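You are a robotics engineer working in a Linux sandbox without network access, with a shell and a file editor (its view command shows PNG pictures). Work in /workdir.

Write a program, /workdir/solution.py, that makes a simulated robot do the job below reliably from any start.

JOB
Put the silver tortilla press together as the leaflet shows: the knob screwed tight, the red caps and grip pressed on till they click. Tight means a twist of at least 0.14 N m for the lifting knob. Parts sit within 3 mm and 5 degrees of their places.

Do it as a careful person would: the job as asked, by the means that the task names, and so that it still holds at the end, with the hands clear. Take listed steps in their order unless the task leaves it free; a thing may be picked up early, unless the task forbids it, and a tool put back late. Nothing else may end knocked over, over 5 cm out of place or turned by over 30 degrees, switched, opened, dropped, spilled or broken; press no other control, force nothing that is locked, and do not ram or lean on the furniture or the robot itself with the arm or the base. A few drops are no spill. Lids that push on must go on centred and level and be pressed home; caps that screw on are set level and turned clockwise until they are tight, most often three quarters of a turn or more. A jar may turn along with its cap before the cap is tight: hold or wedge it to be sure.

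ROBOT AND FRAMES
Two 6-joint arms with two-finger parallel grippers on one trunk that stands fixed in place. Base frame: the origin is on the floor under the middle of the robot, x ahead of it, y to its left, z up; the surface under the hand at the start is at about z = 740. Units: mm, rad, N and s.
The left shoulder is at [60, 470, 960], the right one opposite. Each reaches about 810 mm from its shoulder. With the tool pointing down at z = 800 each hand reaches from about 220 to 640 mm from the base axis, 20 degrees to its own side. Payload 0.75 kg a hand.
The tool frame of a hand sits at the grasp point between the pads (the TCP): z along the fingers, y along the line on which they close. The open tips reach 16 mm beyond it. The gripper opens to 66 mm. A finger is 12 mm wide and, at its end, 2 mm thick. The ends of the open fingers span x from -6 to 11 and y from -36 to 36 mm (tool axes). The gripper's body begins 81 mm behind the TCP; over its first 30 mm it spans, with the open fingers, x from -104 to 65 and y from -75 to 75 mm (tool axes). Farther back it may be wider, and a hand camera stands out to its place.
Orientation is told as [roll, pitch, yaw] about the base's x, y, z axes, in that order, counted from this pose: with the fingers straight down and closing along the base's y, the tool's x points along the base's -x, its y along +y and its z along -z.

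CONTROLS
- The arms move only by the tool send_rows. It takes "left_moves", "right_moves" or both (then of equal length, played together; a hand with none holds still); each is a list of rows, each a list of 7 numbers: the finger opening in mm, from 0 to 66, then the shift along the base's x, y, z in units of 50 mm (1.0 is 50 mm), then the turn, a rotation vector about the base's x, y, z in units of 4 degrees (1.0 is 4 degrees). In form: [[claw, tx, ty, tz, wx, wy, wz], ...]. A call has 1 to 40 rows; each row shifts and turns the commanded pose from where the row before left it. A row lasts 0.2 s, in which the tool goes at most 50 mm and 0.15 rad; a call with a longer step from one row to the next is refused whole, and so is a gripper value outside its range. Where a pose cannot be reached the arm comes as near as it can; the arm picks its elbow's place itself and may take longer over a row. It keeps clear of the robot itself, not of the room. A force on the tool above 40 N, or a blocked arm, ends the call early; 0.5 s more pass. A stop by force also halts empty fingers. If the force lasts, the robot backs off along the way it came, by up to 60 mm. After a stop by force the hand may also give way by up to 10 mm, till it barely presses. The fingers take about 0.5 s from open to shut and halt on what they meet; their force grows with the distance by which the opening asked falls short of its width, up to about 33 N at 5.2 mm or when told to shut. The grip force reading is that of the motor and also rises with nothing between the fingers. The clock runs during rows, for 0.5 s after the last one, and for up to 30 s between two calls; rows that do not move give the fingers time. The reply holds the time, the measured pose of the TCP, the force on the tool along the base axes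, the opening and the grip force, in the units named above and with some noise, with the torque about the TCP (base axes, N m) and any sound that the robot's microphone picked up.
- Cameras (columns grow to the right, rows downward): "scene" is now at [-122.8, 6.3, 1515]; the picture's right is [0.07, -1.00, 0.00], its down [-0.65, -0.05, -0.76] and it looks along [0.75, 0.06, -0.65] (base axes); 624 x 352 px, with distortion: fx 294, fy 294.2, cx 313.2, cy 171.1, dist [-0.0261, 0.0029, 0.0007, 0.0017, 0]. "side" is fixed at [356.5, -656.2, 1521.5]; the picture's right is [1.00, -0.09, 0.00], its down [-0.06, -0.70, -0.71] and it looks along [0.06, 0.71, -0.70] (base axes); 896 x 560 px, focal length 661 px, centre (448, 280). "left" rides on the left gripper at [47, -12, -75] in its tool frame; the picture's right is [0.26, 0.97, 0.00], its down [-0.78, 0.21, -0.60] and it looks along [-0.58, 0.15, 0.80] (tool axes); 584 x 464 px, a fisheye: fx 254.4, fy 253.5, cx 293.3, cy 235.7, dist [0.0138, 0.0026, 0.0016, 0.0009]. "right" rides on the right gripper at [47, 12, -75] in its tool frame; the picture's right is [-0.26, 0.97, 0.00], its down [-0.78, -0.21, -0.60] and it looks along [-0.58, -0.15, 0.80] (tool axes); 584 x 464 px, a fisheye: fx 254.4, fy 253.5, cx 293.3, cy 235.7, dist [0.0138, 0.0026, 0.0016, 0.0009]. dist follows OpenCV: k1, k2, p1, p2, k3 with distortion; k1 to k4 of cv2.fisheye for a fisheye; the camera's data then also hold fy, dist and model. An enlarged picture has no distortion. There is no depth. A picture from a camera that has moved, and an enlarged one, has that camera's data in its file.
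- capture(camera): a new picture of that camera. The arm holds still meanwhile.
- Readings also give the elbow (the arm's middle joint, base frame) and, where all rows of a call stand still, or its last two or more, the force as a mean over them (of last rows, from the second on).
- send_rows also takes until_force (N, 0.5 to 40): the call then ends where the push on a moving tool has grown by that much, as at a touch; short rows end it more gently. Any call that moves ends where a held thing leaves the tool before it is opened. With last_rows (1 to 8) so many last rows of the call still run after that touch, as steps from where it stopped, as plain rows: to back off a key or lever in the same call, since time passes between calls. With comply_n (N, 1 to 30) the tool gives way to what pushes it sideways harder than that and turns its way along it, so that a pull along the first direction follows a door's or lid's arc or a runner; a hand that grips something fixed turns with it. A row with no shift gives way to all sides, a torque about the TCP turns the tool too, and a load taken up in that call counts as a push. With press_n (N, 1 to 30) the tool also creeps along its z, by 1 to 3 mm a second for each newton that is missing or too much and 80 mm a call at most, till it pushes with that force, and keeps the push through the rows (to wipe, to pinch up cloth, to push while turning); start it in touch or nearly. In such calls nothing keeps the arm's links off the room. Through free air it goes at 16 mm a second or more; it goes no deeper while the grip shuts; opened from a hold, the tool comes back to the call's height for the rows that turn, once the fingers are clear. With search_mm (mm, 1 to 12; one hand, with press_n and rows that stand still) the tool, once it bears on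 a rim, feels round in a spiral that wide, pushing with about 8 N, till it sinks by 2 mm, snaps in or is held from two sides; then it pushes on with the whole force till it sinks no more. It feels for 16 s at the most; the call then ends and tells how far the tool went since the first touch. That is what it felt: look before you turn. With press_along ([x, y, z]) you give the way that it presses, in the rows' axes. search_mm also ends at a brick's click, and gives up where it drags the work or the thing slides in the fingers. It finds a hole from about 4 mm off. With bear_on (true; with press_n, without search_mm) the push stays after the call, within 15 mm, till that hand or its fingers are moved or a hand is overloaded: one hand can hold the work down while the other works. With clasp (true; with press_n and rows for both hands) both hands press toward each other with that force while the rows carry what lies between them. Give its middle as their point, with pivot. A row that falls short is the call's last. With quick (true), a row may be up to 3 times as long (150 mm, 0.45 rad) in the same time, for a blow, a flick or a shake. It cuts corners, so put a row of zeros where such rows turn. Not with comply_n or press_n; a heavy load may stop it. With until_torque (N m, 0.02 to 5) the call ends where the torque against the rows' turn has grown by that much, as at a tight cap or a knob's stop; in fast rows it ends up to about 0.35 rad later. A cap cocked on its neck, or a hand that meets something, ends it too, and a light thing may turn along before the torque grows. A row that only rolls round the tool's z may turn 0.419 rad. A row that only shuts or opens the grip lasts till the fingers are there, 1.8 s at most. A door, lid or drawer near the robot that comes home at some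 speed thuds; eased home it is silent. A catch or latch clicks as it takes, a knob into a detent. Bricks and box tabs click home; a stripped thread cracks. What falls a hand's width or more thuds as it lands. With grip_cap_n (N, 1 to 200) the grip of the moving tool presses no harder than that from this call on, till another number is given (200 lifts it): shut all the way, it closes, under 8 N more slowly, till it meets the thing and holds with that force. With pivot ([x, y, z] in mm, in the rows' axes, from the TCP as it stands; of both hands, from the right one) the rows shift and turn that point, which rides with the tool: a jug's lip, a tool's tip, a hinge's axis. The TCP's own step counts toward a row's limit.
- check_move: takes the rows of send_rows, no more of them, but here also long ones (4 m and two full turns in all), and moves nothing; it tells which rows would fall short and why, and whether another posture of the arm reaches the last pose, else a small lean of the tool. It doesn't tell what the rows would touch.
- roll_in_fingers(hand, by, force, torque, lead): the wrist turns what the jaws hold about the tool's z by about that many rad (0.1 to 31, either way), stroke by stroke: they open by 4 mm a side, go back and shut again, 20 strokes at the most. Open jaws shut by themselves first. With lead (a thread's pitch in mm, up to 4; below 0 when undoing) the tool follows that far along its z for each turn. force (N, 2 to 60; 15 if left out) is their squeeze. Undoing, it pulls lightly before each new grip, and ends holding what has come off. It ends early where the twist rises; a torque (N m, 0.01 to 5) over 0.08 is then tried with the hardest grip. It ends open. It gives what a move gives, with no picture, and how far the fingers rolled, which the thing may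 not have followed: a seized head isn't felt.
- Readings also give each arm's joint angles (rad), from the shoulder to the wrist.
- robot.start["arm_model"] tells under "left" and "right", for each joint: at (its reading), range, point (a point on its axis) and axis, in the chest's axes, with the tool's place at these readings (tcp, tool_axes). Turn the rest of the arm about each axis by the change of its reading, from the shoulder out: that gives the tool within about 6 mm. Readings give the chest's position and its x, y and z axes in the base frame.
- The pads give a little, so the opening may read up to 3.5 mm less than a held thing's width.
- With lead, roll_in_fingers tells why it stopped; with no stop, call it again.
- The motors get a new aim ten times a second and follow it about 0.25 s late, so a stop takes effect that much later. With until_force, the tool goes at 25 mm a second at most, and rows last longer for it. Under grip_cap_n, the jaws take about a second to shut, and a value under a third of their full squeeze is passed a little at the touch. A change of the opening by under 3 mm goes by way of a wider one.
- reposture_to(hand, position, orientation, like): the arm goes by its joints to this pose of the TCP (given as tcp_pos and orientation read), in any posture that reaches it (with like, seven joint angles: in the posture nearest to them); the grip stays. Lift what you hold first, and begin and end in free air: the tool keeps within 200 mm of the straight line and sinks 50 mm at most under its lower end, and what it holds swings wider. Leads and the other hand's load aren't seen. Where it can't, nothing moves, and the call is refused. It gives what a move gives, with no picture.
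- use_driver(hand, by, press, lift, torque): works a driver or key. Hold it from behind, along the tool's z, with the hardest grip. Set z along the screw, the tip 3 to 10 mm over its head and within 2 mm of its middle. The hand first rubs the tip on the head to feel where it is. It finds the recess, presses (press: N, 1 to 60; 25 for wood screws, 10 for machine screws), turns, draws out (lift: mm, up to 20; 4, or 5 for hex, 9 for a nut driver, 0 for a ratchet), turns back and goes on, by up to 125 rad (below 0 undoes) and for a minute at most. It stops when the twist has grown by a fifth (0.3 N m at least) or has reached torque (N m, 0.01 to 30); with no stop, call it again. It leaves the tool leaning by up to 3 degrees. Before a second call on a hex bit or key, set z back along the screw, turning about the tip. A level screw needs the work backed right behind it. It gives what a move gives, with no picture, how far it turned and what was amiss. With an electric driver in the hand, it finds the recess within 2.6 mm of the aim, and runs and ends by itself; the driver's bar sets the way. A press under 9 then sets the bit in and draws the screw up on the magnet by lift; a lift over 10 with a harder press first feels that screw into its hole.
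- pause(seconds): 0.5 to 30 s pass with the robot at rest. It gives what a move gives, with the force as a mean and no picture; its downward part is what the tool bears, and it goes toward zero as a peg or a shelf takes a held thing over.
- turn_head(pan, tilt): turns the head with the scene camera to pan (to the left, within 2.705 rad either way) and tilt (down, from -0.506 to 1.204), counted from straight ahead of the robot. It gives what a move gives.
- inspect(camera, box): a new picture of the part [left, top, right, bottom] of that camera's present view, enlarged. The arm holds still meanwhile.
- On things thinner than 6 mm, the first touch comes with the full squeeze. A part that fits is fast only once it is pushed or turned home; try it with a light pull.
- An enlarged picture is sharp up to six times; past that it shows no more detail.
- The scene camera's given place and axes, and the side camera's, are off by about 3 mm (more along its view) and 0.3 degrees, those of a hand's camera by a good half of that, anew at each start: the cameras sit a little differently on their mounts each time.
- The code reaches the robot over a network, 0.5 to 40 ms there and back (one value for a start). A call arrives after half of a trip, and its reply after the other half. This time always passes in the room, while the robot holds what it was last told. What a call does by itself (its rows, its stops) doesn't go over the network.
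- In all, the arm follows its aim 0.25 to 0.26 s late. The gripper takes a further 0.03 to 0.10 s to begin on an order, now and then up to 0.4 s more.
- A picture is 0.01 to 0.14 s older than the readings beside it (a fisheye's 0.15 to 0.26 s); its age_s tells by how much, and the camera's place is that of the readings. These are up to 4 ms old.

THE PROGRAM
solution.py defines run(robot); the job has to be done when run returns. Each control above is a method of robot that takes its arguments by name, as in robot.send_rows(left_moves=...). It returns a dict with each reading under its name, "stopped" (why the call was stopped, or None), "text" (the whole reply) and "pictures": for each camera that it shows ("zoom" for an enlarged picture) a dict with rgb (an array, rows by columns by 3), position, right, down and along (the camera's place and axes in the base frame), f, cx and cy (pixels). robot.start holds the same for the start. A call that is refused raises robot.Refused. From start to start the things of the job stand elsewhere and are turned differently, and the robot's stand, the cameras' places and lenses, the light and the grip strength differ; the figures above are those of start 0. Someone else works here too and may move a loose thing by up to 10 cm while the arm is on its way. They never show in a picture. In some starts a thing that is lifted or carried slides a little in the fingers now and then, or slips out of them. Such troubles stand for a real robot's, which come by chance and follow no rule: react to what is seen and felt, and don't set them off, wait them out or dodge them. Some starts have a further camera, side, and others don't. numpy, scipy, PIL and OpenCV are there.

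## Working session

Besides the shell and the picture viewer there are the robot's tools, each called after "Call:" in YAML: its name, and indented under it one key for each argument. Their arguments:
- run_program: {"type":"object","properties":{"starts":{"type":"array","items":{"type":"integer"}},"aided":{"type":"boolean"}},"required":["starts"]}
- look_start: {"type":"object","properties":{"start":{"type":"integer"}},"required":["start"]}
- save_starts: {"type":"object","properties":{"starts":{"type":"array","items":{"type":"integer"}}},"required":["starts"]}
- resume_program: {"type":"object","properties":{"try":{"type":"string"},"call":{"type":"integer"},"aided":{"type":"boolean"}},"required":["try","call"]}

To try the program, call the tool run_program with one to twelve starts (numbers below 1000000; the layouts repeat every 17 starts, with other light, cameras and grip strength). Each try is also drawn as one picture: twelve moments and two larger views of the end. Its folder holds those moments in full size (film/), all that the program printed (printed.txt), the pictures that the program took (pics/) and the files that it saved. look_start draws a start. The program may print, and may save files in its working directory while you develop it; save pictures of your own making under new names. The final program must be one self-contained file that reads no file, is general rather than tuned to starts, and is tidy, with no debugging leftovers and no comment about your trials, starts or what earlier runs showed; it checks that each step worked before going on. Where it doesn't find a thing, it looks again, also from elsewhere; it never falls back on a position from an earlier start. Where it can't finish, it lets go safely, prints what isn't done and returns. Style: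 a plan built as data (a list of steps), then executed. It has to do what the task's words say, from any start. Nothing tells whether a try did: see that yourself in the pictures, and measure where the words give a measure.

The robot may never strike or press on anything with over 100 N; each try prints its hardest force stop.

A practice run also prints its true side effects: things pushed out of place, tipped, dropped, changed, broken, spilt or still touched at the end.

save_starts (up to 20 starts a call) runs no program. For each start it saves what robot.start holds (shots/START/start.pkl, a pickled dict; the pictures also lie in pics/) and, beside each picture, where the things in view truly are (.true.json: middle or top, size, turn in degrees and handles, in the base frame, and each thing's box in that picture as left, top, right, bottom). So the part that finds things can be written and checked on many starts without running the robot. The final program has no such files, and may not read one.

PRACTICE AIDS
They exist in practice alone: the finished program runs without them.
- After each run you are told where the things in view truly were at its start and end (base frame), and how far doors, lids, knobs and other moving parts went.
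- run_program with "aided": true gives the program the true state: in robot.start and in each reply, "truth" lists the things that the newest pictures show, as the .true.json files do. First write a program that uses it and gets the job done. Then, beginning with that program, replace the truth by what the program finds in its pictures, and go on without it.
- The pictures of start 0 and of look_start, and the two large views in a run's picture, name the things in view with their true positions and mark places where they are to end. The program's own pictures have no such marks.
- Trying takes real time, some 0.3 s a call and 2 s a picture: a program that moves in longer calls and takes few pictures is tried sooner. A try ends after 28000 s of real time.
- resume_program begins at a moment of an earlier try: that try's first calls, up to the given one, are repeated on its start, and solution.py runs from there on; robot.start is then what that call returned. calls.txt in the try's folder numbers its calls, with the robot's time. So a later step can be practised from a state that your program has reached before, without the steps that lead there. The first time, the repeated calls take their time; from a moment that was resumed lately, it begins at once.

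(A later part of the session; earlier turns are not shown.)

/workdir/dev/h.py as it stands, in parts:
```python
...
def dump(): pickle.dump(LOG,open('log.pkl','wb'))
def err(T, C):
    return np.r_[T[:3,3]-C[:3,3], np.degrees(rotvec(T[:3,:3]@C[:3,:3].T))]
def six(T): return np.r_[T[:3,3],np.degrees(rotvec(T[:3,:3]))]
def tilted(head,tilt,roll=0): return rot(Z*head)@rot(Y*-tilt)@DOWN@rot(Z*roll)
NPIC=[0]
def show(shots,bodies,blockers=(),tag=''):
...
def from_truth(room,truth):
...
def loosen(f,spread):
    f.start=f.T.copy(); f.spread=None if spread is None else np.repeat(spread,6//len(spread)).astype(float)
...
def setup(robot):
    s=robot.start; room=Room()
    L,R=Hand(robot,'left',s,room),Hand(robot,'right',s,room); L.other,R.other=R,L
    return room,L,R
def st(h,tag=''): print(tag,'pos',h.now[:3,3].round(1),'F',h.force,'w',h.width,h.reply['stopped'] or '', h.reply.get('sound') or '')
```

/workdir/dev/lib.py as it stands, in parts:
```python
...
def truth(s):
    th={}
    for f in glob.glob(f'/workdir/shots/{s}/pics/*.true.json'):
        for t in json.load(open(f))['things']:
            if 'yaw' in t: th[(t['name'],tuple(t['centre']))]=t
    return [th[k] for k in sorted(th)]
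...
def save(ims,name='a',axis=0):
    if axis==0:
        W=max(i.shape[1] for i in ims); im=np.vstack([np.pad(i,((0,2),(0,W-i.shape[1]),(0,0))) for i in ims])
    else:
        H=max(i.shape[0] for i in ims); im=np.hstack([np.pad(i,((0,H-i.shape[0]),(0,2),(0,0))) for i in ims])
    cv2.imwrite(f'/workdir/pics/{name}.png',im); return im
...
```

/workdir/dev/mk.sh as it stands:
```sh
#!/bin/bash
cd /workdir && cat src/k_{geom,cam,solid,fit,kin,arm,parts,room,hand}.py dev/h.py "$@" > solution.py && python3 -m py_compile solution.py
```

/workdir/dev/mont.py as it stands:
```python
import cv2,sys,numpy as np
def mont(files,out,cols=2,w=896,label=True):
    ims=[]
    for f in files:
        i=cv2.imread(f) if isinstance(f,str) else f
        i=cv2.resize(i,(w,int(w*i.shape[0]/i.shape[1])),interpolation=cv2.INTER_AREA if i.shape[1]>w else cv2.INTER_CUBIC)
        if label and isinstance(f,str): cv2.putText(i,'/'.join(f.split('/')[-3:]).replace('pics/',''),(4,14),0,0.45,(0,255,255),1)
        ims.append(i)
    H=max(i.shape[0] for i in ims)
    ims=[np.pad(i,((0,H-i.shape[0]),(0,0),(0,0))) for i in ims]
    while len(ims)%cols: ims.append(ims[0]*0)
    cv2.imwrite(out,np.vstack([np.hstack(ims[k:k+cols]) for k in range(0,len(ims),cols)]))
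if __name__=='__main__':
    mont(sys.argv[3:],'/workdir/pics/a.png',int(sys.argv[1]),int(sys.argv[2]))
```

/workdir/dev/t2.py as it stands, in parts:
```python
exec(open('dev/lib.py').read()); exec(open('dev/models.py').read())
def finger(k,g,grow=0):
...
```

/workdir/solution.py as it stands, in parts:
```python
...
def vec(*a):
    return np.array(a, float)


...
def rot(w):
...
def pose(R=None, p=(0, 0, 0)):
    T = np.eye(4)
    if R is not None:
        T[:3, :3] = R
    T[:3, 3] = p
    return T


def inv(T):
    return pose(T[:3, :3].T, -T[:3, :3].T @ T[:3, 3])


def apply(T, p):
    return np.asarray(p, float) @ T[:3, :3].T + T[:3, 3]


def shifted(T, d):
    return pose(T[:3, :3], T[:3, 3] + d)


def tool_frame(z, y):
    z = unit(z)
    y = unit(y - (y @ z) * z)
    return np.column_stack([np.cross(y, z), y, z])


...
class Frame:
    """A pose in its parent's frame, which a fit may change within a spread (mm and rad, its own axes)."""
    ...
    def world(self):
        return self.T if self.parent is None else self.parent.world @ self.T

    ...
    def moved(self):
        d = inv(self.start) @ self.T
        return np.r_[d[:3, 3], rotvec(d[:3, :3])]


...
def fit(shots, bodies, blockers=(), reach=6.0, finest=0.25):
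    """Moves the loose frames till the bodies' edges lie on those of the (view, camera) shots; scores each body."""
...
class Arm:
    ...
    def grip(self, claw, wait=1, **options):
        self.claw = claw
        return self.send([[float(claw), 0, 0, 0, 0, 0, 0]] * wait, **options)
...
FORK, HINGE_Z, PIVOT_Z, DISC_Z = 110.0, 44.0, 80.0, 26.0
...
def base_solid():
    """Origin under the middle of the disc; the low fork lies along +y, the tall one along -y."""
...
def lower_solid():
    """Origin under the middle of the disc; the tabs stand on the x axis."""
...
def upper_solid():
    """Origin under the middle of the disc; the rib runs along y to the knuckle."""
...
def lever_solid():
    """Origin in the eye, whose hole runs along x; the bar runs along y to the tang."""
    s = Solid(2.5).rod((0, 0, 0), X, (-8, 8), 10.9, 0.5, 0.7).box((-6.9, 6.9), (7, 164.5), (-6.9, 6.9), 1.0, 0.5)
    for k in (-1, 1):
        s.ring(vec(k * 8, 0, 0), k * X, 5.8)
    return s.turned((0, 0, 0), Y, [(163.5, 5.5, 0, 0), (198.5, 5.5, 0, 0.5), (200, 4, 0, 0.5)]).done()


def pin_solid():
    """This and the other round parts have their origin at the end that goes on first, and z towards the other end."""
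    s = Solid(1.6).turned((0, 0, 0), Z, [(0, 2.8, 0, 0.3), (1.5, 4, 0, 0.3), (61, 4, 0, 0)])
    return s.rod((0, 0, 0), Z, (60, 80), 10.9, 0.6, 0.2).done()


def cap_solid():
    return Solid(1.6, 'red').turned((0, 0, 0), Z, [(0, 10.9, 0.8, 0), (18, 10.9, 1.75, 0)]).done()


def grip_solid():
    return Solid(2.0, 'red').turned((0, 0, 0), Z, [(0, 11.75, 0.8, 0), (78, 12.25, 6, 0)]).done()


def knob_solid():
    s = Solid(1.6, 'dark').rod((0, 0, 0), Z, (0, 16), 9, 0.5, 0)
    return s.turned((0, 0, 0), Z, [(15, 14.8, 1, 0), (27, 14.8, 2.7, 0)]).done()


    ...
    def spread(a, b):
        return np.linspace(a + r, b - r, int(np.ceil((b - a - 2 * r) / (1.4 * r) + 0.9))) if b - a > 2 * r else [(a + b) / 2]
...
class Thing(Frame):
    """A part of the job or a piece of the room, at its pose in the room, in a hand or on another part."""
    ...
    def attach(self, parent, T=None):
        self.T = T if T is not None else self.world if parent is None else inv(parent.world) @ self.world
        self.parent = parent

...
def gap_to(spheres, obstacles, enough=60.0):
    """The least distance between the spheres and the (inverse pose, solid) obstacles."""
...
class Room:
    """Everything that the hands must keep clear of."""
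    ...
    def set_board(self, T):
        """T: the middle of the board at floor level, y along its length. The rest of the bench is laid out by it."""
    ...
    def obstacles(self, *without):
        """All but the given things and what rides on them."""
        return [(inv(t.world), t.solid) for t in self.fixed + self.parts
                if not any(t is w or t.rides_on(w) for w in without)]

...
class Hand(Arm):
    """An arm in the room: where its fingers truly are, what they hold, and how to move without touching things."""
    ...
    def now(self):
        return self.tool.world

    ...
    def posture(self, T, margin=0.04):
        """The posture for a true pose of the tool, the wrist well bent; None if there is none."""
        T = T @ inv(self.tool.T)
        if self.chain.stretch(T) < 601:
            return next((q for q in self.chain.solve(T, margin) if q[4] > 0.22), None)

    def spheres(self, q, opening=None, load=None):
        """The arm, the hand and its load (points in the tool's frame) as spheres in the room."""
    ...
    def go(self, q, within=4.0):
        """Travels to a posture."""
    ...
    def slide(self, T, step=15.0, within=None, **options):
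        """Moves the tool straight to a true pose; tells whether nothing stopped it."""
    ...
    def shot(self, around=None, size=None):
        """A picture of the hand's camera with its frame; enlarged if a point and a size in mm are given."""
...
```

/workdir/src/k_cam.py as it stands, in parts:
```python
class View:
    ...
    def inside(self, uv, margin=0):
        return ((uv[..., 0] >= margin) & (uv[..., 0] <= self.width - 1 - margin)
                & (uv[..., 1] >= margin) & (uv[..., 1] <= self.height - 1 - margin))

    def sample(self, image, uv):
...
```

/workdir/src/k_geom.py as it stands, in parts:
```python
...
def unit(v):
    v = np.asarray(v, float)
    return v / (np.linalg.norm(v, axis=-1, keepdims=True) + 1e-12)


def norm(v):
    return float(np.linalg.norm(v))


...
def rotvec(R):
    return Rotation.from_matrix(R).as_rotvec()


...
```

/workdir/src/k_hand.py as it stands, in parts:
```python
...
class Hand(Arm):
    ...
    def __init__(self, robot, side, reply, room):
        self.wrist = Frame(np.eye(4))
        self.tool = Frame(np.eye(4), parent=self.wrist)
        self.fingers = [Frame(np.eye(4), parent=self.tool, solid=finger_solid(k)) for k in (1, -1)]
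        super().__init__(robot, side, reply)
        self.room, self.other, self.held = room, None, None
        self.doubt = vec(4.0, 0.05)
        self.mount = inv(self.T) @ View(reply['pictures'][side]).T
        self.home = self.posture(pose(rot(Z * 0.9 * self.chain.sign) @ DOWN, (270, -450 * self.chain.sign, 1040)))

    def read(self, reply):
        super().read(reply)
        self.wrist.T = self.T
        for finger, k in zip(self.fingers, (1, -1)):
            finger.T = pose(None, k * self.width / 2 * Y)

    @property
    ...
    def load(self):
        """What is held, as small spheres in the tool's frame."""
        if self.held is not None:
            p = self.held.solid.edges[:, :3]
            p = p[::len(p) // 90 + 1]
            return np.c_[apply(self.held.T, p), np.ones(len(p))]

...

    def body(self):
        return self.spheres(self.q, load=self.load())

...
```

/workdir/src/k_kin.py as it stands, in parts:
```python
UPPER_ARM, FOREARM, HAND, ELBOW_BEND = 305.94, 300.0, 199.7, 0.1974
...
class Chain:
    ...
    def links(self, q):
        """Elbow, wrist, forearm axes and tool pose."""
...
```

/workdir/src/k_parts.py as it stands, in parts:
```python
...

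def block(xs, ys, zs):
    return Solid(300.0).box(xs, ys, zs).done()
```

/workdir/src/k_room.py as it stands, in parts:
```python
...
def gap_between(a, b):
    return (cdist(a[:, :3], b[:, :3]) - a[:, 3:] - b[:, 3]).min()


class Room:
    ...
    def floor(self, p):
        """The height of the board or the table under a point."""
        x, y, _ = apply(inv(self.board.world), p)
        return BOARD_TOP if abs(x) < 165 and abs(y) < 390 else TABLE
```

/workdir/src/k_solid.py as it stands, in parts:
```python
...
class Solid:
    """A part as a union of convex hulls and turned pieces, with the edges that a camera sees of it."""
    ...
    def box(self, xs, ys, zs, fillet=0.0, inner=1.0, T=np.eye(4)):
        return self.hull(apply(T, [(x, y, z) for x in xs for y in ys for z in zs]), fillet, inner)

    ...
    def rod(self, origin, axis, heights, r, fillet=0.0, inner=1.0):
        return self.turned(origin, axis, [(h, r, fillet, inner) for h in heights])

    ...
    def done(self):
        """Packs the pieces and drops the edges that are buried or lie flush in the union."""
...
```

Call:
run_program:
  starts: [1]
  aided: true

```text
start 1: the program ran to its end; ended at 43 s after 44 calls; force stops 0; side effects: none; picture: runs/009_start1/film.png
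truly, at the start (base frame, mm): press base middle [572.0, 160.0, 798.0], turned -90.0 degrees; lower press plate middle [640.0, 357.0, 766.0], turned -176.0 degrees; upper press plate middle [588.0, -55.0, 772.0], turned -90.0 degrees; press lever middle [497.0, 426.0, 770.0], turned -180.0 degrees; pivot pin middle [447.0, -190.0, 792.0], turned -90.0 degrees; pivot pin middle [507.0, -190.0, 792.0], turned -90.0 degrees; pin cap middle [385.0, -120.0, 749.0], turned 111.0 degrees; pin cap middle [541.0, -270.0, 749.0], turned -171.0 degrees; lever grip middle [370.0, 168.0, 779.0], turned 34.0 degrees; lifting knob middle [385.0, 42.0, 753.0], turned 104.0 degrees; red salsa jar middle [452.0, -335.0, 776.0], turned -100.0 degrees; blue parts board middle [572.0, 160.0, 768.0], turned -90.0 degrees; green salsa jar middle [472.0, -425.0, 776.0], turned -98.0 degrees
truly, at the end (base frame, mm): press base middle [552.0, 165.0, 798.0], turned -89.0 degrees; lower press plate middle [640.0, 357.0, 766.0], turned -176.0 degrees; upper press plate middle [587.0, -55.0, 772.0], turned -90.0 degrees; press lever middle [497.0, 426.0, 770.0], turned 180.0 degrees; pivot pin middle [447.0, -190.0, 792.0], turned -90.0 degrees; pivot pin middle [507.0, -190.0, 792.0], turned -90.0 degrees; pin cap middle [385.0, -120.0, 749.0], turned 111.0 degrees; pin cap middle [541.0, -270.0, 749.0], turned -171.0 degrees; lever grip middle [370.0, 168.0, 779.0], turned 34.0 degrees; lifting knob middle [385.0, 42.0, 753.0], turned 104.0 degrees; blue parts board middle [572.0, 160.0, 768.0], turned -90.0 degrees; brown carton left wall middle [297.0, -615.0, 748.0], turned to 2.0 degrees (shut 90.0, open 0.0); green salsa jar middle [472.0, -425.0, 776.0], turned -98.0 degrees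; brown carton left bottom flap middle [212.0, -615.0, 748.0], turned to 0.0 degrees (shut 90.0, open 0.0); red salsa jar middle [452.0, -335.0, 776.0], turned -100.0 degrees; brown carton left top flap middle [382.0, -615.0, 748.0], turned to 0.0 degrees (shut 90.0, open 0.0)
truly, parts that move: brown carton left wall turns from 90 (shut) to 0 (open) degrees: 2 at the start, 2 to 2 on the way, 2 at the end; brown carton left bottom flap turns from 90 (shut) to 0 (open) degrees: 0 at the start, 0 to 0 on the way, 0 at the end; brown carton left top flap turns from 90 (shut) to 0 (open) degrees: 0 at the start, 0 to 0 on the way, 0 at the end
 pos [462.1 162.1 809.4] F [ 5.4 -3.6 -1.8] w 49.9  
shut pos [462.5 162.2 809.6] F [ 3.1 -2.2 -0.3] w 25.9  
0.45]
right_wrist_torque: [0.0, 0.09, 0.03]
right_gripper_width: 65.9
right_gripper_force: 0.0
right_joint angles: [0.094, -0.497, 0.0, 2.112, 0.002, 1.529, -0.805]
right_elbow: [-30.8, -479.1, 1251.9]
left joints allow a turn about the tool's z of: [2.094, -3.84]
chest position: [0.0, 0.1, 959.9]
chest axes: [[1.0, 0.0, -0.0001], [0.0, 1.0, 0.0], [0.0001, 0.0, 1.0]]
head pan, tilt: [0.337, 0.925]
up0 pos [461.1 163.8 811.2] F [ 0.8 -1.2 -3.6] w 25.9  
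up1 pos [459.  164.9 814. ] F [  3.6  -2.2 -11.9] w 25.9  
2 held base 0.58 [ 1.1  -0.97  0.43][-0.08 -0.9   0.05] E [-1.65  0.53  1.04  0.34 -0.66  2.71]
[565.93 163.46 753.07  -1.02   1.22 -90.35]
up2 pos [457.4 165.8 819.8] F [  3.2  -1.5 -13. ] w 26.1  
up3 pos [456.5 166.6 823.9] F [  3.6  -1.5 -13.5] w 26.2  
up4 pos [456.7 166.4 829.1] F [  4.6  -3.1 -13.7] w 26.6  
3 held base 0.57 [ 1.55 -2.91 -6.71][-3.18 -1.16  0.01] E [-1.65  0.53  1.04  0.34 -0.66  2.71]
[558.69 165.67 758.68  -4.76   4.9  -89.71]
up5 pos [456.1 166.7 833.3] F [  5.5  -4.  -15.1] w 26.7  
up6 pos [456.3 166.6 838.2] F [  7.3  -4.3 -15.4] w 27.0  
up7 pos [455.9 166.8 843.4] F [  7.8  -5.5 -17.1] w 27.2  
4 held base 0.56 [ 0.16 -2.8  -7.09][-3.31 -1.17  0.37] E [-1.65  0.53  1.04  0.34 -0.66  2.71]
[552.46 167.63 763.85  -8.54   8.52 -88.78]
_joint angles: [0.096, -0.501, 0.0, 2.112, 0.002, 1.527, -0.805]
right_elbow: [-30.8, -479.1, 1251.9]
left joints allow a turn about the tool's z of: [2.094, -3.84]
chest position: [0.1, 0.1, 959.9]
chest axes: [[1.0, 0.0, -0.0002], [0.0, 1.0, 0.0], [0.0002, 0.0, 1.0]]
head pan, tilt: [0.337, 0.925]
dn0 pos [456.  165.3 843.1] F [ 10.2  -9.7 -10. ] w 27.4  
dn1 pos [454.8 163.7 838.3] F [ 7.8 -9.3 -9. ] w 27.0  
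dn2 pos [454.9 162.6 835.1] F [ 6.1 -7.9 -9.2] w 26.9  
dn3 pos [455.3 162.4 834.5] F [ 4.8 -5.6 -8.9] w 27.0  
dn4 pos [455.5 162.  831.3] F [ 1.8 -4.8 -5.8] w 26.9  
dn5 pos [455.8 161.5 827.9] F [-0.6 -2.  -4.4] w 26.7  
dn6 pos [457.1 160.5 825.3] F [-2.9 -1.4 -3.5] w 26.6  
dn7 pos [459.6 159.1 822.9] F [-3.7  1.2 -1.4] w 26.6  
drag0 pos [457.6 160.8 818.1] F [ 3.7 -3.1 -4.9] w 26.2  
drag1 pos [455.  163.7 813.6] F [ 9.9 -3.7 -5.4] w 25.9  
drag2 pos [454.3 164.  813.1] F [13.8 -6.4 -2.4] w 25.9  
drag3 pos [450.8 164.7 812.9] F [14.2 -7.  -3.5] w 25.9  
drag4 pos [445.4 165.5 813. ] F [13.2 -5.5 -3.2] w 25.9  
drag5 pos [441.8 166.  812.9] F [14.4 -5.2 -3.3] w 25.9
```

```bash
cd /workdir
cat > src/k_grasp.py <<'E'
PINCH = vec(0.7, 0, 11)


def grasp(point, approach, closing):
    """The tool's pose on a part, with the pads pinching it at the point."""
    R = tool_frame(approach, closing)
    return pose(R, point - R @ PINCH)


def lean(degrees, toward):
    return np.sin(np.radians(degrees)) * toward - np.cos(np.radians(degrees)) * Z


def round_grasps(height, angles):
    return [grasp(height * Z, lean(a, X), Y) for a in angles]


class Kind:
    """A sort of part: its shape, the turns that leave it the same, and how it can be held."""

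    def __init__(self, solid, width, grasps, axis=Z, folds=1):
        self.solid, self.width, self.grasps = solid, width, grasps
        self.turns = [pose(rot(axis * 2 * np.pi * k / folds)) for k in range(folds)]
        p = solid.edges[:, :3]
        self.points = p[::len(p) // 90 + 1]


def make_kinds():
    leans = [0, 15, -15, 30, -30, 40, -40, 50, -50, 58, -58]
    slants = [0] + [k * a for a in (20, 30, 40, 48, 60, 75, 90, 115, 135, 150) for k in (1, -1)]
    return {
        'base': Kind(base_solid(), 26, [grasp(vec(0, -FORK, 52), lean(a, X), k * Y) for a in leans[:5] for k in (1, -1)]),
        'lower': Kind(lower_solid(), 12.1, [grasp(vec(97, 0, 15), lean(a, Y), k * X) for a in leans[:9] for k in (1, -1)], Z, 2),
        'upper': Kind(upper_solid(), 11.6, [grasp(vec(0, 12, 22), lean(a, Y), k * X) for a in leans for k in (1, -1)]),
        'lever': Kind(lever_solid(), 13.8, [grasp(vec(0, 85, -1), lean(a, Y), k * X) for a in leans for k in (1, -1)], Y, 2),
        'pin': Kind(pin_solid(), 21.8, round_grasps(71, slants), Z, 24),
        'cap': Kind(cap_solid(), 21.8, round_grasps(11, slants), Z, 24),
        'grip': Kind(grip_solid(), 24, round_grasps(48, slants), Z, 24),
        'knob': Kind(knob_solid(), 29.6, round_grasps(19, slants), Z, 24)}


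def back(T, distance):
    return shifted(T, -distance * T[:3, 2])


def stance(hand, poses, opening, obstacles, load=None):
    """The cost of passing through the tool poses, or None if one is out of reach or touches something."""
    postures = []
    for T in poses:
        postures.append(hand.posture(T))
        if postures[-1] is None or np.abs(postures[-1] - postures[0]).max() > 1.2:
            return None
    gap = min(gap_to(hand.spheres(q, opening, load), obstacles, 12.0) for q in postures)
    if gap < 0.5:
        return None
    q, stretch = np.array(postures), max(hand.chain.stretch(T) for T in poses)
    return (max(0, stretch - 560) / 30) ** 2 + 6 * max(0, 0.55 - q[:, 4].min()) + 2 / (gap + 1) \
        + 3 * max(0, np.abs(q[:, [3, 5]]).max() - 2.5) + 0.1 * np.abs(q[0, 3]) + 0.03 * np.abs(q[0, 5])
E
cat > dev/ops.py <<'E'
KINDS=make_kinds()
RESTING=(3,3,1,.012,.012,.04); HELD=(2.5,1.5,2.5,.04,.12,.04)
def look(hands,things,reach=8,tag='',zoom=None,still=(),spread={}):
    room=hands[0].room; both=(hands[0],hands[0].other)
    shots=[h.shot() for h in hands]
    if zoom is not None: shots+=[h.shot(*zoom) for h in hands]
    for h in both: loosen(h.tool,h.doubt if h in hands else None)
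    fr=[]
    for t in things:
        holder=next((h for h in both if h.held is t),None)
        if holder: A,s=holder.now@pose(None,PINCH),HELD
        elif t.parent is not None: A,s=t.world,(1,1,1,.01,.01,.01)
        else: A,s=pose(None,apply(t.world,t.solid.centre)),RESTING
        f=Frame(A if t.parent is None else inv(t.parent.world)@A,spread.get(t,s),t.parent); t.attach(f); fr.append(f)
    bodies=list(things)+list(still)
    bl=[t for t in room.parts if t not in bodies]+both[0].fingers+both[1].fingers
    fit(shots,bodies,bl,reach,0.25 if zoom is None else 0.15)
    show(shots,bodies,bl,tag)
    for t,f in zip(things,fr): t.attach(f.parent)
    for h in hands: h.doubt=vec(2.0,0.015)
    print(NPIC[0]-1,tag,' | '.join(f'{t.name} {t.score:.2f} {f.moved()[:3].round(1)}{np.degrees(f.moved()[3:]).round(1)}' for t,f in zip(things,fr)),'E',*[six(h.tool.T).round(1) for h in hands])
def best_pick(h,t,G):
    k=KINDS[t.name]; obs=h.room.obstacles(h.tool,h.other.tool); c=[]
    for S in k.turns:
        T=t.world@S@G; v=stance(h,[T,back(T,50),shifted(T,Z*(70 if t.name=='pin' else 40))],k.width+22,obs)
        if v is not None: c.append((v,S))
    return min(c,key=lambda x:x[0]) if c else None
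def best_place(h,t,G,goal,d):
    k=KINDS[t.name]; obs=h.room.obstacles(h.tool,h.other.tool,t); c=[]
    for S in k.turns:
        T=goal@S@G; v=stance(h,[T,shifted(T,d),back(T,45)],k.width+12,obs)
        if v is not None: c.append((v,S))
    return min(c,key=lambda x:x[0]) if c else None
def choose(hands,t,goal,d,only=None):
    c=[]
    for h in hands:
        for i,G in enumerate(KINDS[t.name].grasps):
            if only is not None and i not in only: continue
            a=best_pick(h,t,G); b=a and best_place(h,t,G,goal,d)
            if b: c.append((a[0]+b[0],h,i,a[1]@G,inv(a[1])@b[1]@np.eye(4),b[1]@inv(a[1])))
    c.sort(key=lambda x:x[0]); print(t.name,[(round(x[0],2),x[1].side[0],x[2]) for x in c[:6]])
    return c[0][1],c[0][3],c[0][5]
def pick(h,t,G):
    k=KINDS[t.name]; h.claw=min(66,k.width+26)
    h.go(h.posture(back(t.world@G,50))); look([h],[t],8,'pre')
    h.slide(back(t.world@G,22),within=1.5); look([h],[t],3,'near')
    h.slide(t.world@G,10,within=1); st(h,'at'); print(err(h.now,t.world@G))
    h.grip(0); st(h,'shut'); t.attach(h.tool,inv(G)); h.held=t
    h.slide(shifted(h.now,Z*(70 if t.name=='pin' else 45)),10,within=3); st(h,'lifted')
    look([h],[t],5,'held')
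def aim(h,goal): return goal@inv(h.held.T)
def release(h,parent=None,T=None):
    t=h.held; h.grip(KINDS[t.name].width+14); t.attach(parent,T); h.held=None
    h.slide(back(h.now,45),15)
SEAT={'lower':pose(None,(0,0,26)),'upper':pose(None,(0,-0.4,31.6)),'lever':pose(None,(0,-FORK,PIVOT_Z))}
def lay_on(h,t,base,S,others=()):
    goal=lambda dz: base.world@pose(None,(0,0,dz))@SEAT[t.name]@S
    h.go(h.posture(aim(h,goal(55)))); look([h],[t,base],6,'over',still=others)
    h.slide(aim(h,goal(24 if t.name!='lower' else 12)),10,within=1); look([h],[t,base],2.5,'close',still=others)
    print('err',six(inv(goal(0))@t.world))
    return goal
def save_state(room,L,R):
    idx={id(t):i for i,t in enumerate(room.parts)}
    d=dict(board=room.board.T,parts=[(t.name,t.T,None if t.parent is None else idx.get(id(t.parent),'left' if t.parent is L.tool else 'right')) for t in room.parts],
      hands=[(h.tool.T,h.mount,h.aim,h.heading,h.claw) for h in (L,R)])
    n=NCALL[0]; pickle.dump(d,open(f'state{n}.pkl','wb')); print('STATE',n)
NCALL=[0]
class Counted:
    def __init__(s,r): s.r=r; s.start=r.start; s.Refused=r.Refused
    def __getattr__(s,n):
        f=getattr(s.r,n)
        def g(**k): NCALL[0]+=1; return f(**k)
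        return g
def restore(robot,d):
    room=Room(); room.set_board(d['board']); s=dict(robot.start)
    if 'left_tcp_pos' not in s: s=robot.pause(seconds=0.5)
    s['pictures']={k:dict(rgb=np.zeros((2,2,3)),right=X,down=Y,along=Z,position=X,f=1,cx=0,cy=0) for k in('left','right')}
    L,R=Hand(robot,'left',s,room),Hand(robot,'right',s,room); L.other,R.other=R,L
    for h,v in zip((L,R),d['hands']): h.tool.T,h.mount,h.aim,h.heading,h.claw=v; h.doubt=vec(2,.015)
    room.parts=[Thing(n,KINDS[n].solid,T) for n,T,_ in d['parts']]; P={}
    for t,(n,_,p) in zip(room.parts,d['parts']):
        P.setdefault(n,[]).append(t)
        if p in('left','right'): h=L if p=='left' else R; t.parent=h.tool; h.held=t
        elif p is not None: t.parent=room.parts[p]
    return room,L,R,P
def run(robot):
    try: main(Counted(robot))
    finally: dump()
E
cat > dev/e7.py <<'E'
def main(robot):
    room,L,R=setup(robot); P=from_truth(room,robot.start['truth']); base=P['base'][0]
    Rb=base.T[:3,:3]@rot(X*np.radians(-6.1)); base.T=pose(Rb,(437,99,746))
    R.go(R.home)
    L.go(L.posture(pose(tilted(-0.7,0.2),(400,150,930)))); look([L],[base],12,'base',spread={base:(5,5,3,.03,.03,.04)}); print(six(base.world))
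    t=P['lower'][0]; h,G,S=choose([L],t,base.world@SEAT['lower'],Z*55); pick(h,t,G)
    goal=lay_on(h,t,base,S); h.slide(aim(h,goal(8)),5,within=0.8); h.slide(aim(h,goal(-4)),3); st(h,'down')
    look([h],[t,base],2,'down'); print('err',six(inv(goal(0))@t.world))
    release(h,base); look([h],[t,base],3,'after',spread={t:(3,.03)}); print('lower',six(t.T)); h.go(h.home)
    save_state(room,L,R)
    t=P['upper'][0]; h,G,S=choose([L,R],t,base.world@SEAT['upper'],Z*55); pick(h,t,G)
    goal=lay_on(h,t,base,S,P['lower']); save_state(room,L,R)
    h.slide(aim(h,goal(22)),5,within=0.6)
    look([h],[t,base],2,'down',still=P['lower']); print('err',six(inv(goal(0))@t.world))
    h.slide(aim(h,goal(-5)),3); st(h,'down')
    look([h],[t,base],2,'down',still=P['lower']); print('err',six(inv(goal(0))@t.world))
    release(h,base); look([h],[t,base],3,'after',spread={t:(3,.03)}); print('upper',six(t.T)); h.go(h.home)
    save_state(room,L,R)
E
sed -i 's/room,hand}/room,hand,grasp}/; s#dev/h.py#dev/h.py dev/ops.py#' dev/mk.sh; dev/mk.sh dev/e7.py
```

```text
(no output)
```

Call:
run_program:
  starts: [6]
  aided: true

```text
start 6: the program crashed; ended at 35 s after 33 calls; force stops 0; side effects: none; picture: runs/010_start6/film.png
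truly, at the start (base frame, mm): press base middle [440.0, 99.0, 793.0], turned 84.0 degrees; lower press plate middle [635.0, 326.0, 766.0], turned -91.0 degrees; upper press plate middle [581.0, -153.0, 772.0], turned -91.0 degrees; press lever middle [500.0, 329.0, 770.0], turned 179.0 degrees; pivot pin middle [438.0, -285.0, 792.0], turned -91.0 degrees; pivot pin middle [498.0, -286.0, 792.0], turned -91.0 degrees; pin cap middle [463.0, -342.0, 749.0], turned 141.0 degrees; pin cap middle [543.0, -365.0, 749.0], turned -88.0 degrees; lever grip middle [451.0, 256.0, 791.0], turned -87.0 degrees; lifting knob middle [402.0, -128.0, 765.0], turned -178.0 degrees; blue parts board middle [570.0, 62.0, 768.0], turned -91.0 degrees; red salsa jar middle [452.0, -435.0, 776.0], turned -100.0 degrees; green salsa jar middle [472.0, -525.0, 776.0], turned -98.0 degrees
truly, at the end (base frame, mm): press base middle [440.0, 99.0, 793.0], turned 84.0 degrees; lower press plate middle [440.0, 100.0, 787.0], turned -96.0 degrees; upper press plate middle [581.0, -153.0, 772.0], turned -91.0 degrees; press lever middle [500.0, 329.0, 770.0], turned 179.0 degrees; pivot pin middle [438.0, -285.0, 792.0], turned -91.0 degrees; pivot pin middle [498.0, -286.0, 792.0], turned -91.0 degrees; pin cap middle [463.0, -342.0, 749.0], turned 141.0 degrees; pin cap middle [543.0, -365.0, 749.0], turned -88.0 degrees; lever grip middle [451.0, 256.0, 791.0], turned -87.0 degrees; lifting knob middle [402.0, -128.0, 765.0], turned -178.0 degrees; red salsa jar middle [452.0, -435.0, 776.0], turned -100.0 degrees; green salsa jar middle [472.0, -525.0, 776.0], turned -98.0 degrees; masa flour box middle [492.0, -630.0, 777.0], turned -7.0 degrees; brown carton left wall middle [297.0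, -715.0, 748.0], turned to 2.0 degrees (shut 90.0, open 0.0); brown carton left bottom flap middle [212.0, -715.0, 748.0], turned to 0.0 degrees (shut 90.0, open 0.0); brown carton left top flap middle [382.0, -715.0, 748.0], turned to 0.0 degrees (shut 90.0, open 0.0)
truly, parts that move: brown carton left wall turns from 90 (shut) to 0 (open) degrees: 2 at the start, 2 to 2 on the way, 2 at the end; brown carton left bottom flap turns from 90 (shut) to 0 (open) degrees: 0 at the start, 0 to 0 on the way, 0 at the end; brown carton left top flap turns from 90 (shut) to 0 (open) degrees: 0 at the start, 0 to 0 on the way, 0 at the end
0 base base 0.58 [ 5.2  2.7 -0.6][-0.6  1.1 -0.8] E [ 1.2 -3.5 -1.3  1.3 -0.   0.6]
[441.32 101.12 745.29  -4.68  -3.14  83.21]
lower [(np.float64(0.87), 'l', 4), (np.float64(1.0), 'l', 7), (np.float64(1.04), 'l', 3), (np.float64(1.05), 'l', 6), (np.float64(1.23), 'l', 0), (np.float64(1.57), 'l', 2)]
1 pre lower 0.48 [ 0.9 -3.9  0.3][-0.1  0.4  0.9] E [ 2.  -1.8 -0.1  0.5 -0.5  1. ]
2 near lower 0.46 [-0.9  1.2 -0.5][-0.   0.1  0.2] E [ 1.1 -2.4 -2.   1.2 -0.7  0.8]
at pos [631.8 421.2 778.2] F [-6.8  0.5  1.5] w 37.9  
[-0.95  0.77  0.58  0.03  0.11  0.06]
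shut pos [632.4 421.  778.3] F [-5.7  0.5  1.5] w 11.5  
lifted pos [633.3 421.3 824.2] F [ 9.3 -0.7 -3.2] w 11.3  
3 held lower 0.79 [-1.2  1.4  0.3][ 0.7 -0.4  0.7] E [ 1.1 -2.4 -2.   1.2 -0.7  0.8]
4 over lower 0.72 [ 0.4 -0.1 -0.7][-0.1  0.  -0.1] | base 0.52 [ 0.5 -0.9  0.1][-0.2 -0.2 -0.4] E [ 1.4 -2.  -1.8  0.8 -0.3  0.9]
5 close lower 0.80 [ 0.1  0.3 -0.1][-0.2  0.1 -0.1] | base 0.63 [0.5 0.2 0. ][-0.1 -0.1  1.1] E [ 1.7 -2.1 -1.8  0.6 -0.1  1.2]
err [ 1.27 -3.32 12.06 -0.29  0.18 -1.3 ]
down pos [444.8 196.4 797.8] F [-4.7  1.1 12.8] w 11.3  
6 down lower 0.68 [-0.3  0.1  0. ][-0.2 -0.1 -0.2] | base 0.66 [ 1.1 -0.2  0.3][ 0.1 -0.2 -0.1] E [ 2.5 -2.  -1.   0.5  0.1  1.4]
err [ 0.22 -1.61  2.37  0.24 -0.09  0.01]
7 after lower 0.51 [-0.4 -0.2  2.2][-0.1  0.4 -0.3] | base 0.44 [-0.8 -0.5 -0.2][-0.1 -0.1 -0.2] E [ 1.9 -1.8 -1.7  0.6  0.2  1.2]
lower [  0.21   1.85  30.54  -0.7   -0.01 179.72]
STATE 33
upper []
Traceback (most recent call last):
  File "solution.py", line 1054, in run
    try: main(Counted(robot))
         ~~~~^^^^^^^^^^^^^^^^
  File "solution.py", line 1066, in main
    t=P['upper'][0]; h,G,S=choose([L,R],t,base.world@SEAT['upper'],Z*55); pick(h,t,G)
                           ~~~~~~^^^^^^^^^^^^^^^^^^^^^^^^^^^^^^^^^^^^^^^
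  File "solution.py", line 1009, in choose
    return c[0][1],c[0][3],c[0][5]
           ~^^^
IndexError: list index out of range
```

```bash
cd /workdir && python3 dev/mont.py 3 500 runs/010_start6/o00{0,1,3,5,6,7}.jpg
```

```text
(no output)
```

View /workdir/pics/a.png

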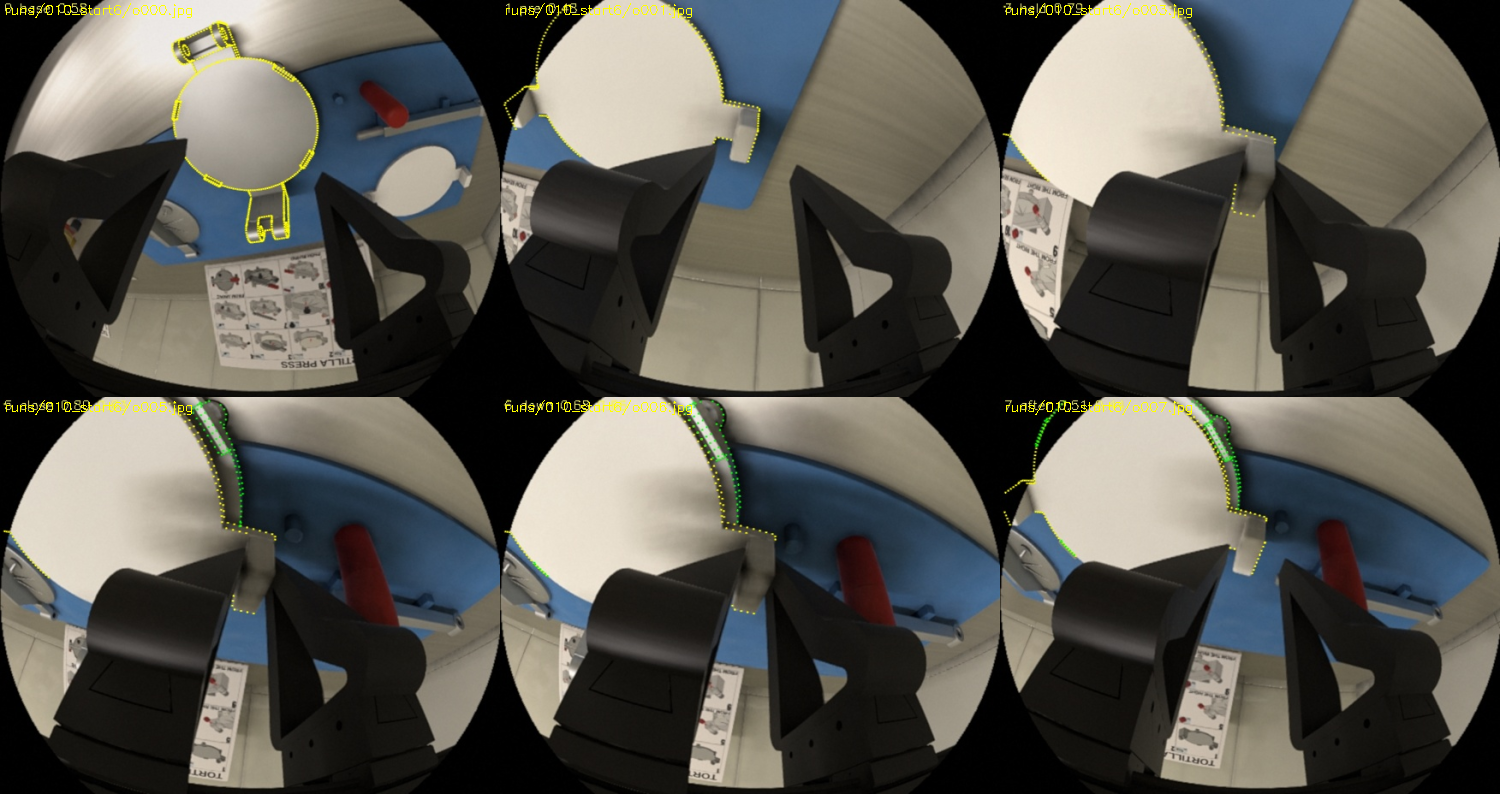

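```bash
cd /workdir && cat > dev/top.py <<'E'
import os; os.environ['MODS']='k_geom k_cam k_solid k_fit k_parts'
exec(open('dev/lib.py').read())
S={'press base':base_solid(),'lower press plate':lower_solid(),'upper press plate':upper_solid(),'press lever':lever_solid()}
k=0.36; ims=[]
def px(p): p=np.atleast_2d(p); return np.c_[(680-p[:,1])*k,(830-p[:,0])*k].astype(int)
for s in range(17):
    im=np.full((int(680*k),int(1130*k),3),255,np.uint8); T=truth(s)
    pins=sorted(t['centre'] for t in T if t['name']=='pivot pin'); bx,by=pins[0][0]+125,pins[0][1]+350
    cv2.rectangle(im,tuple(px([bx-165,by-390])[0]),tuple(px([bx+165,by+390])[0]),(255,225,200),-1)
    cv2.rectangle(im,tuple(px([100,700])[0]),tuple(px([182,-700])[0]),(90,90,90),-1)
    for y in (470,-470):
        for r in (600,740): cv2.circle(im,tuple(px([60,y])[0]),int(r*k),(180,180,180),1)
    for t in T:
        n=t['name']; c=vec(*t['centre'])
        if n in S:
            R=rot(Z*np.radians(t['yaw'])); p=(S[n].edges[:,:3]-S[n].centre)@R.T+c
            for u in px(p): cv2.circle(im,tuple(u),0,{'press base':(0,0,0),'lower press plate':(0,160,0)}.get(n,(200,0,0)),-1)
            if n=='press base': cv2.circle(im,tuple(px(c+R@vec(0,-110,0))[0]),5,(0,0,0),-1)
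        elif n in('pin cap','lever grip','lifting knob','pivot pin') or 'jar' in n:
            col={'pin cap':(0,0,255),'lever grip':(255,0,255),'lifting knob':(0,0,0),'pivot pin':(0,140,255)}.get(n,(0,200,200))
            cv2.circle(im,tuple(px(c)[0]),9 if 'jar' in n else 4,col,-1 if t.get('tilt',0)<20 or n=='pivot pin' else 1)
    cv2.putText(im,str(s),(3,18),0,0.6,(0,0,255),2); ims.append(np.pad(im,((0,2),(0,2),(0,0))))
ims+= [ims[0]*0]*3
save([np.hstack(ims[i:i+4]) for i in range(0,20,4)])
E
python3 dev/top.py
```

```text
(no output)
```

View /workdir/pics/a.png

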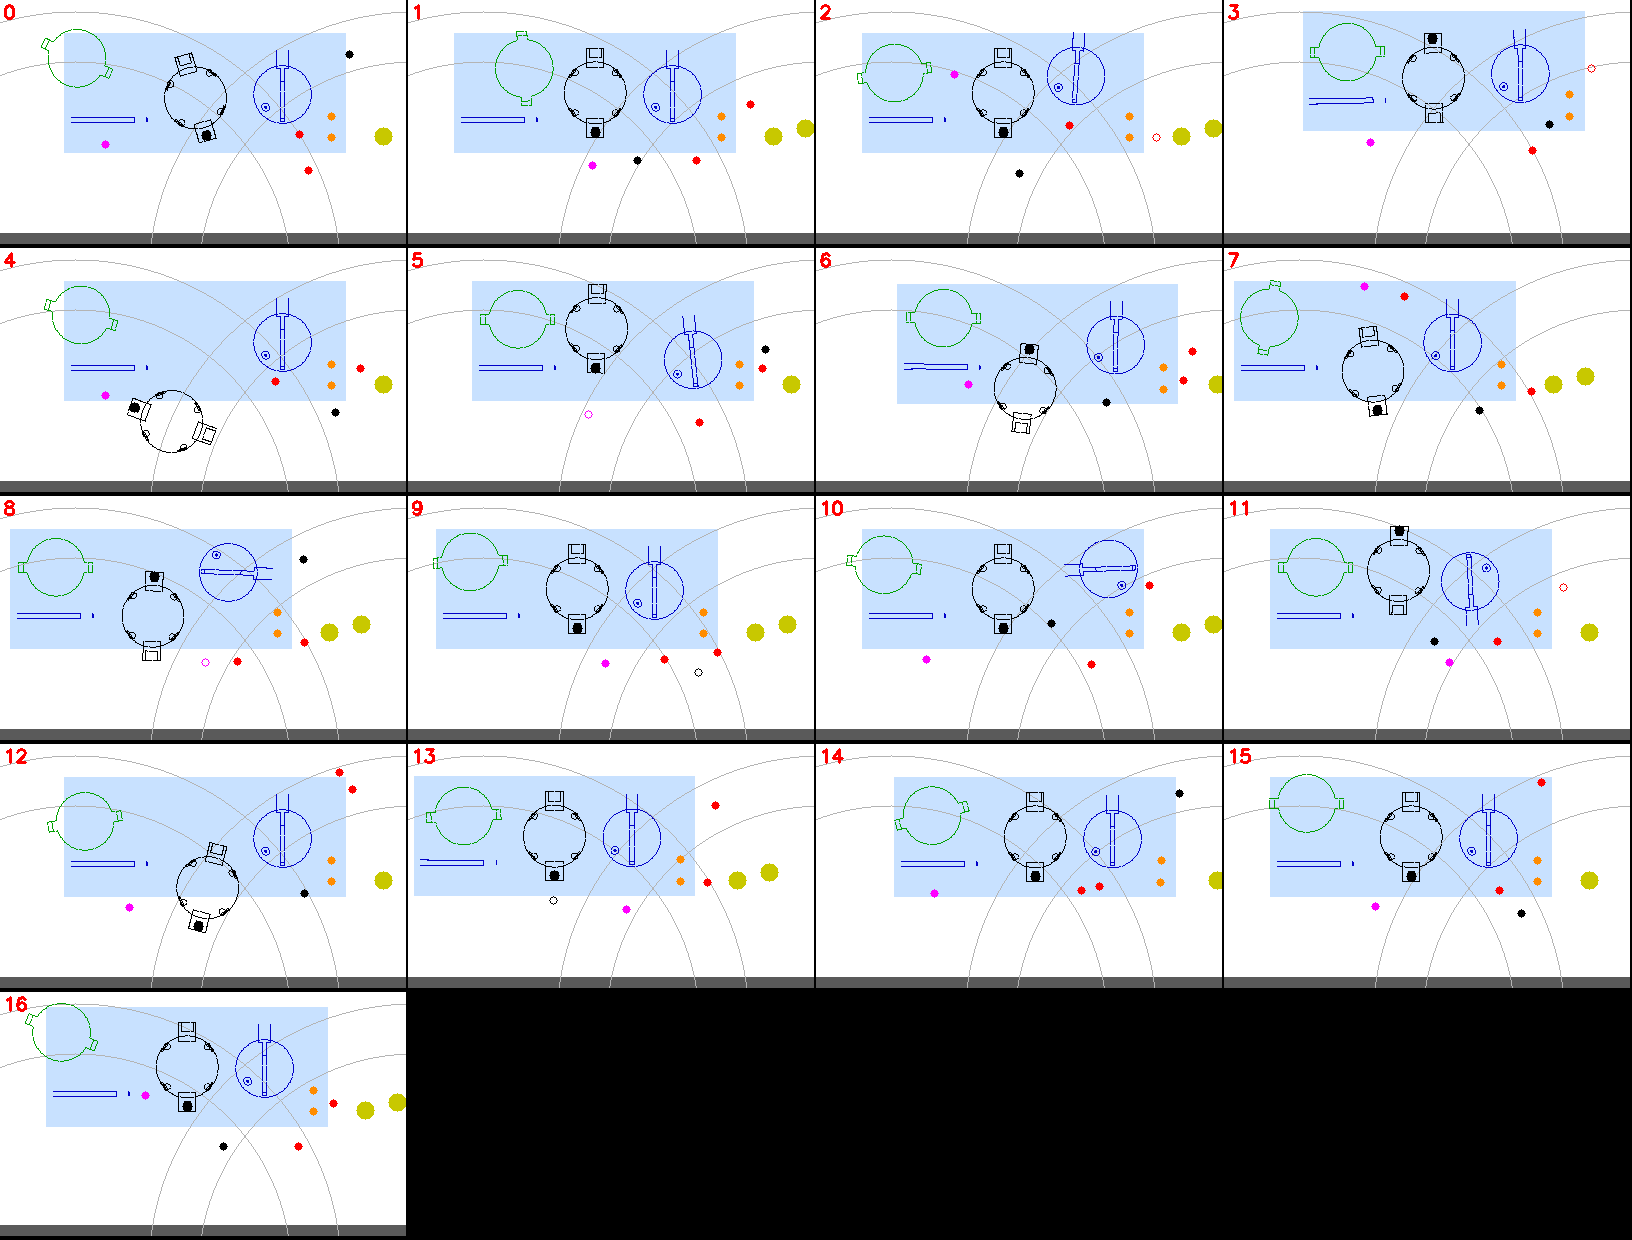

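```bash
cd /workdir && python3 - <<'E'
s=open('src/k_cam.py').read()
s=s.replace("""        return ((uv[..., 0] >= margin) & (uv[..., 0] <= self.width - 1 - margin)
                & (uv[..., 1] >= margin) & (uv[..., 1] <= self.height - 1 - margin))
""","""        lit = self.model != 'fisheye' or np.linalg.norm(uv - self.c, axis=-1) < self.width / 2 - 6 - margin
        return lit & (uv >= margin).all(-1) & (uv <= vec(self.width, self.height) - 1 - margin).all(-1)
""")
open('src/k_cam.py','w').write(s)
s=open('src/k_parts.py').read()
s=s.replace("""def block(""","""def palm_solid():
    s = Solid(50.0).box((-26, 34), (-77, 77), (-104, -79)).box((-112, -20), (-25, 25), (-148, -97))
    return s.rod((0, 0, 0), Z, (-235, -100), 38).done()


def block(""")
open('src/k_parts.py','w').write(s)
s=open('src/k_hand.py').read()
s=s.replace("""        super().__init__(robot, side, reply)
""","""        self.palm = Frame(np.eye(4), parent=self.tool, solid=palm_solid())
        self.forearm = Frame(np.eye(4), solid=Solid(50.0).rod((0, 0, 0), Z, (-30, FOREARM + 30), 42).done())
        super().__init__(robot, side, reply)
""")
s=s.replace("""        self.wrist.T = self.T
""","""        self.wrist.T = self.T
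        elbow, _, axes, _ = self.chain.links(self.q)
        self.forearm.T = pose(axes, elbow)
""")
s=s.replace("""    def body(self):
""","""    def shapes(self):
        return self.fingers + [self.palm, self.forearm]

    def body(self):
""")
open('src/k_hand.py','w').write(s)
s=open('dev/ops.py').read()
s=s.replace("both[0].fingers+both[1].fingers","both[0].shapes()+both[1].shapes()")
s+='''
def witness(h,point,prefer,poses,opening=66):
    """h goes where it sees the point from about the preferred direction, clear of the other hand at its poses."""
    o=h.other; busy=np.vstack([o.spheres(o.posture(T),load=None) for T in poses]); full=np.vstack([o.spheres(o.posture(T),load=o.load()) for T in poses])
    obs=h.room.obstacles(h.tool,o.tool); c=[]
    for head in np.arange(18)*np.pi/9:
        toward=rot(Z*head)@X
        for tilt in (15,35,55):
            for roll in range(4):
                for dist in (75,120):
                    R=tool_frame(lean(tilt,toward),np.cross(Z,toward))@rot(Z*roll*np.pi/2); T=pose(R,point-R@vec(0,0,dist))
                    eye=(T@h.mount)[:3,3]; c.append((3*(1-unit(eye-point)@unit(prefer))+dist/200,T,eye))
    c.sort(key=lambda x:x[0]); best=None
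    for v,T,eye in c:
        if best and v>best[0]: break
        q=h.posture(T)
        if q is None: continue
        sight=np.c_[np.linspace(eye,point+25*unit(eye-point),10),np.linspace(0,12,10)]
        if gap_between(sight,busy)<0: continue
        s=h.spheres(q,opening)
        if gap_between(s,full)<35 or gap_to(s,obs)<22: continue
        v+=0.3*stance(h,[T],opening,[])
        if best is None or v<best[0]: best=v,q,eye
    print('witness',round(best[0],2),unit(best[2]-point),norm(best[2]-point))
    h.claw=opening; h.go(best[1],10)
'''
open('dev/ops.py','w').write(s)
E
cat > dev/e8.py <<'E'
def main(robot):
    room,L,R=setup(robot); P=from_truth(room,robot.start['truth']); base=P['base'][0]
    R.go(R.home); L.go(L.home)
    goal=pose(rot(Z*-np.pi/2),(345,20,740))
    c=[(stance(L,[base.world@G,back(base.world@G,50)],50,[]),stance(L,[goal@G],50,[]),G) for G in KINDS['base'].grasps[:2]]
    G=min([x for x in c if x[0] is not None and x[1] is not None],key=lambda x:x[0]+x[1])[2]
    h=L; t=base; h.claw=56
    h.go(h.posture(back(t.world@G,60))); look([h],[t],8,'pre')
    h.slide(t.world@G,10,within=1); h.grip(0); st(h,'shut')
    A=base.world; base.attach(h.tool); h.held=base
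    for k in range(1,7):
        s=k/6; w=rotvec(goal[:3,:3]@A[:3,:3].T); p=A[:3,3]+(goal[:3,3]-A[:3,3])*(s,s**1.6,0)
        T=pose(rot(w*s)@A[:3,:3],p)@G; T[2,3]=room.floor(T[:3,3]+X*55)+63+2
        h.slide(T,10); st(h,f'drag'); print(err(h.now,T),h.torque)
        look([h],[t],6,'drag',spread={t:(3,2,4,.1,.06,.1)}); print(six(base.world))
    release(h); look([h],[t],8,'after',spread={t:(6,.08)}); print(six(base.world)); h.go(h.home)
    save_state(room,L,R)
E
dev/mk.sh dev/e8.py
```

```text
(no output)
```

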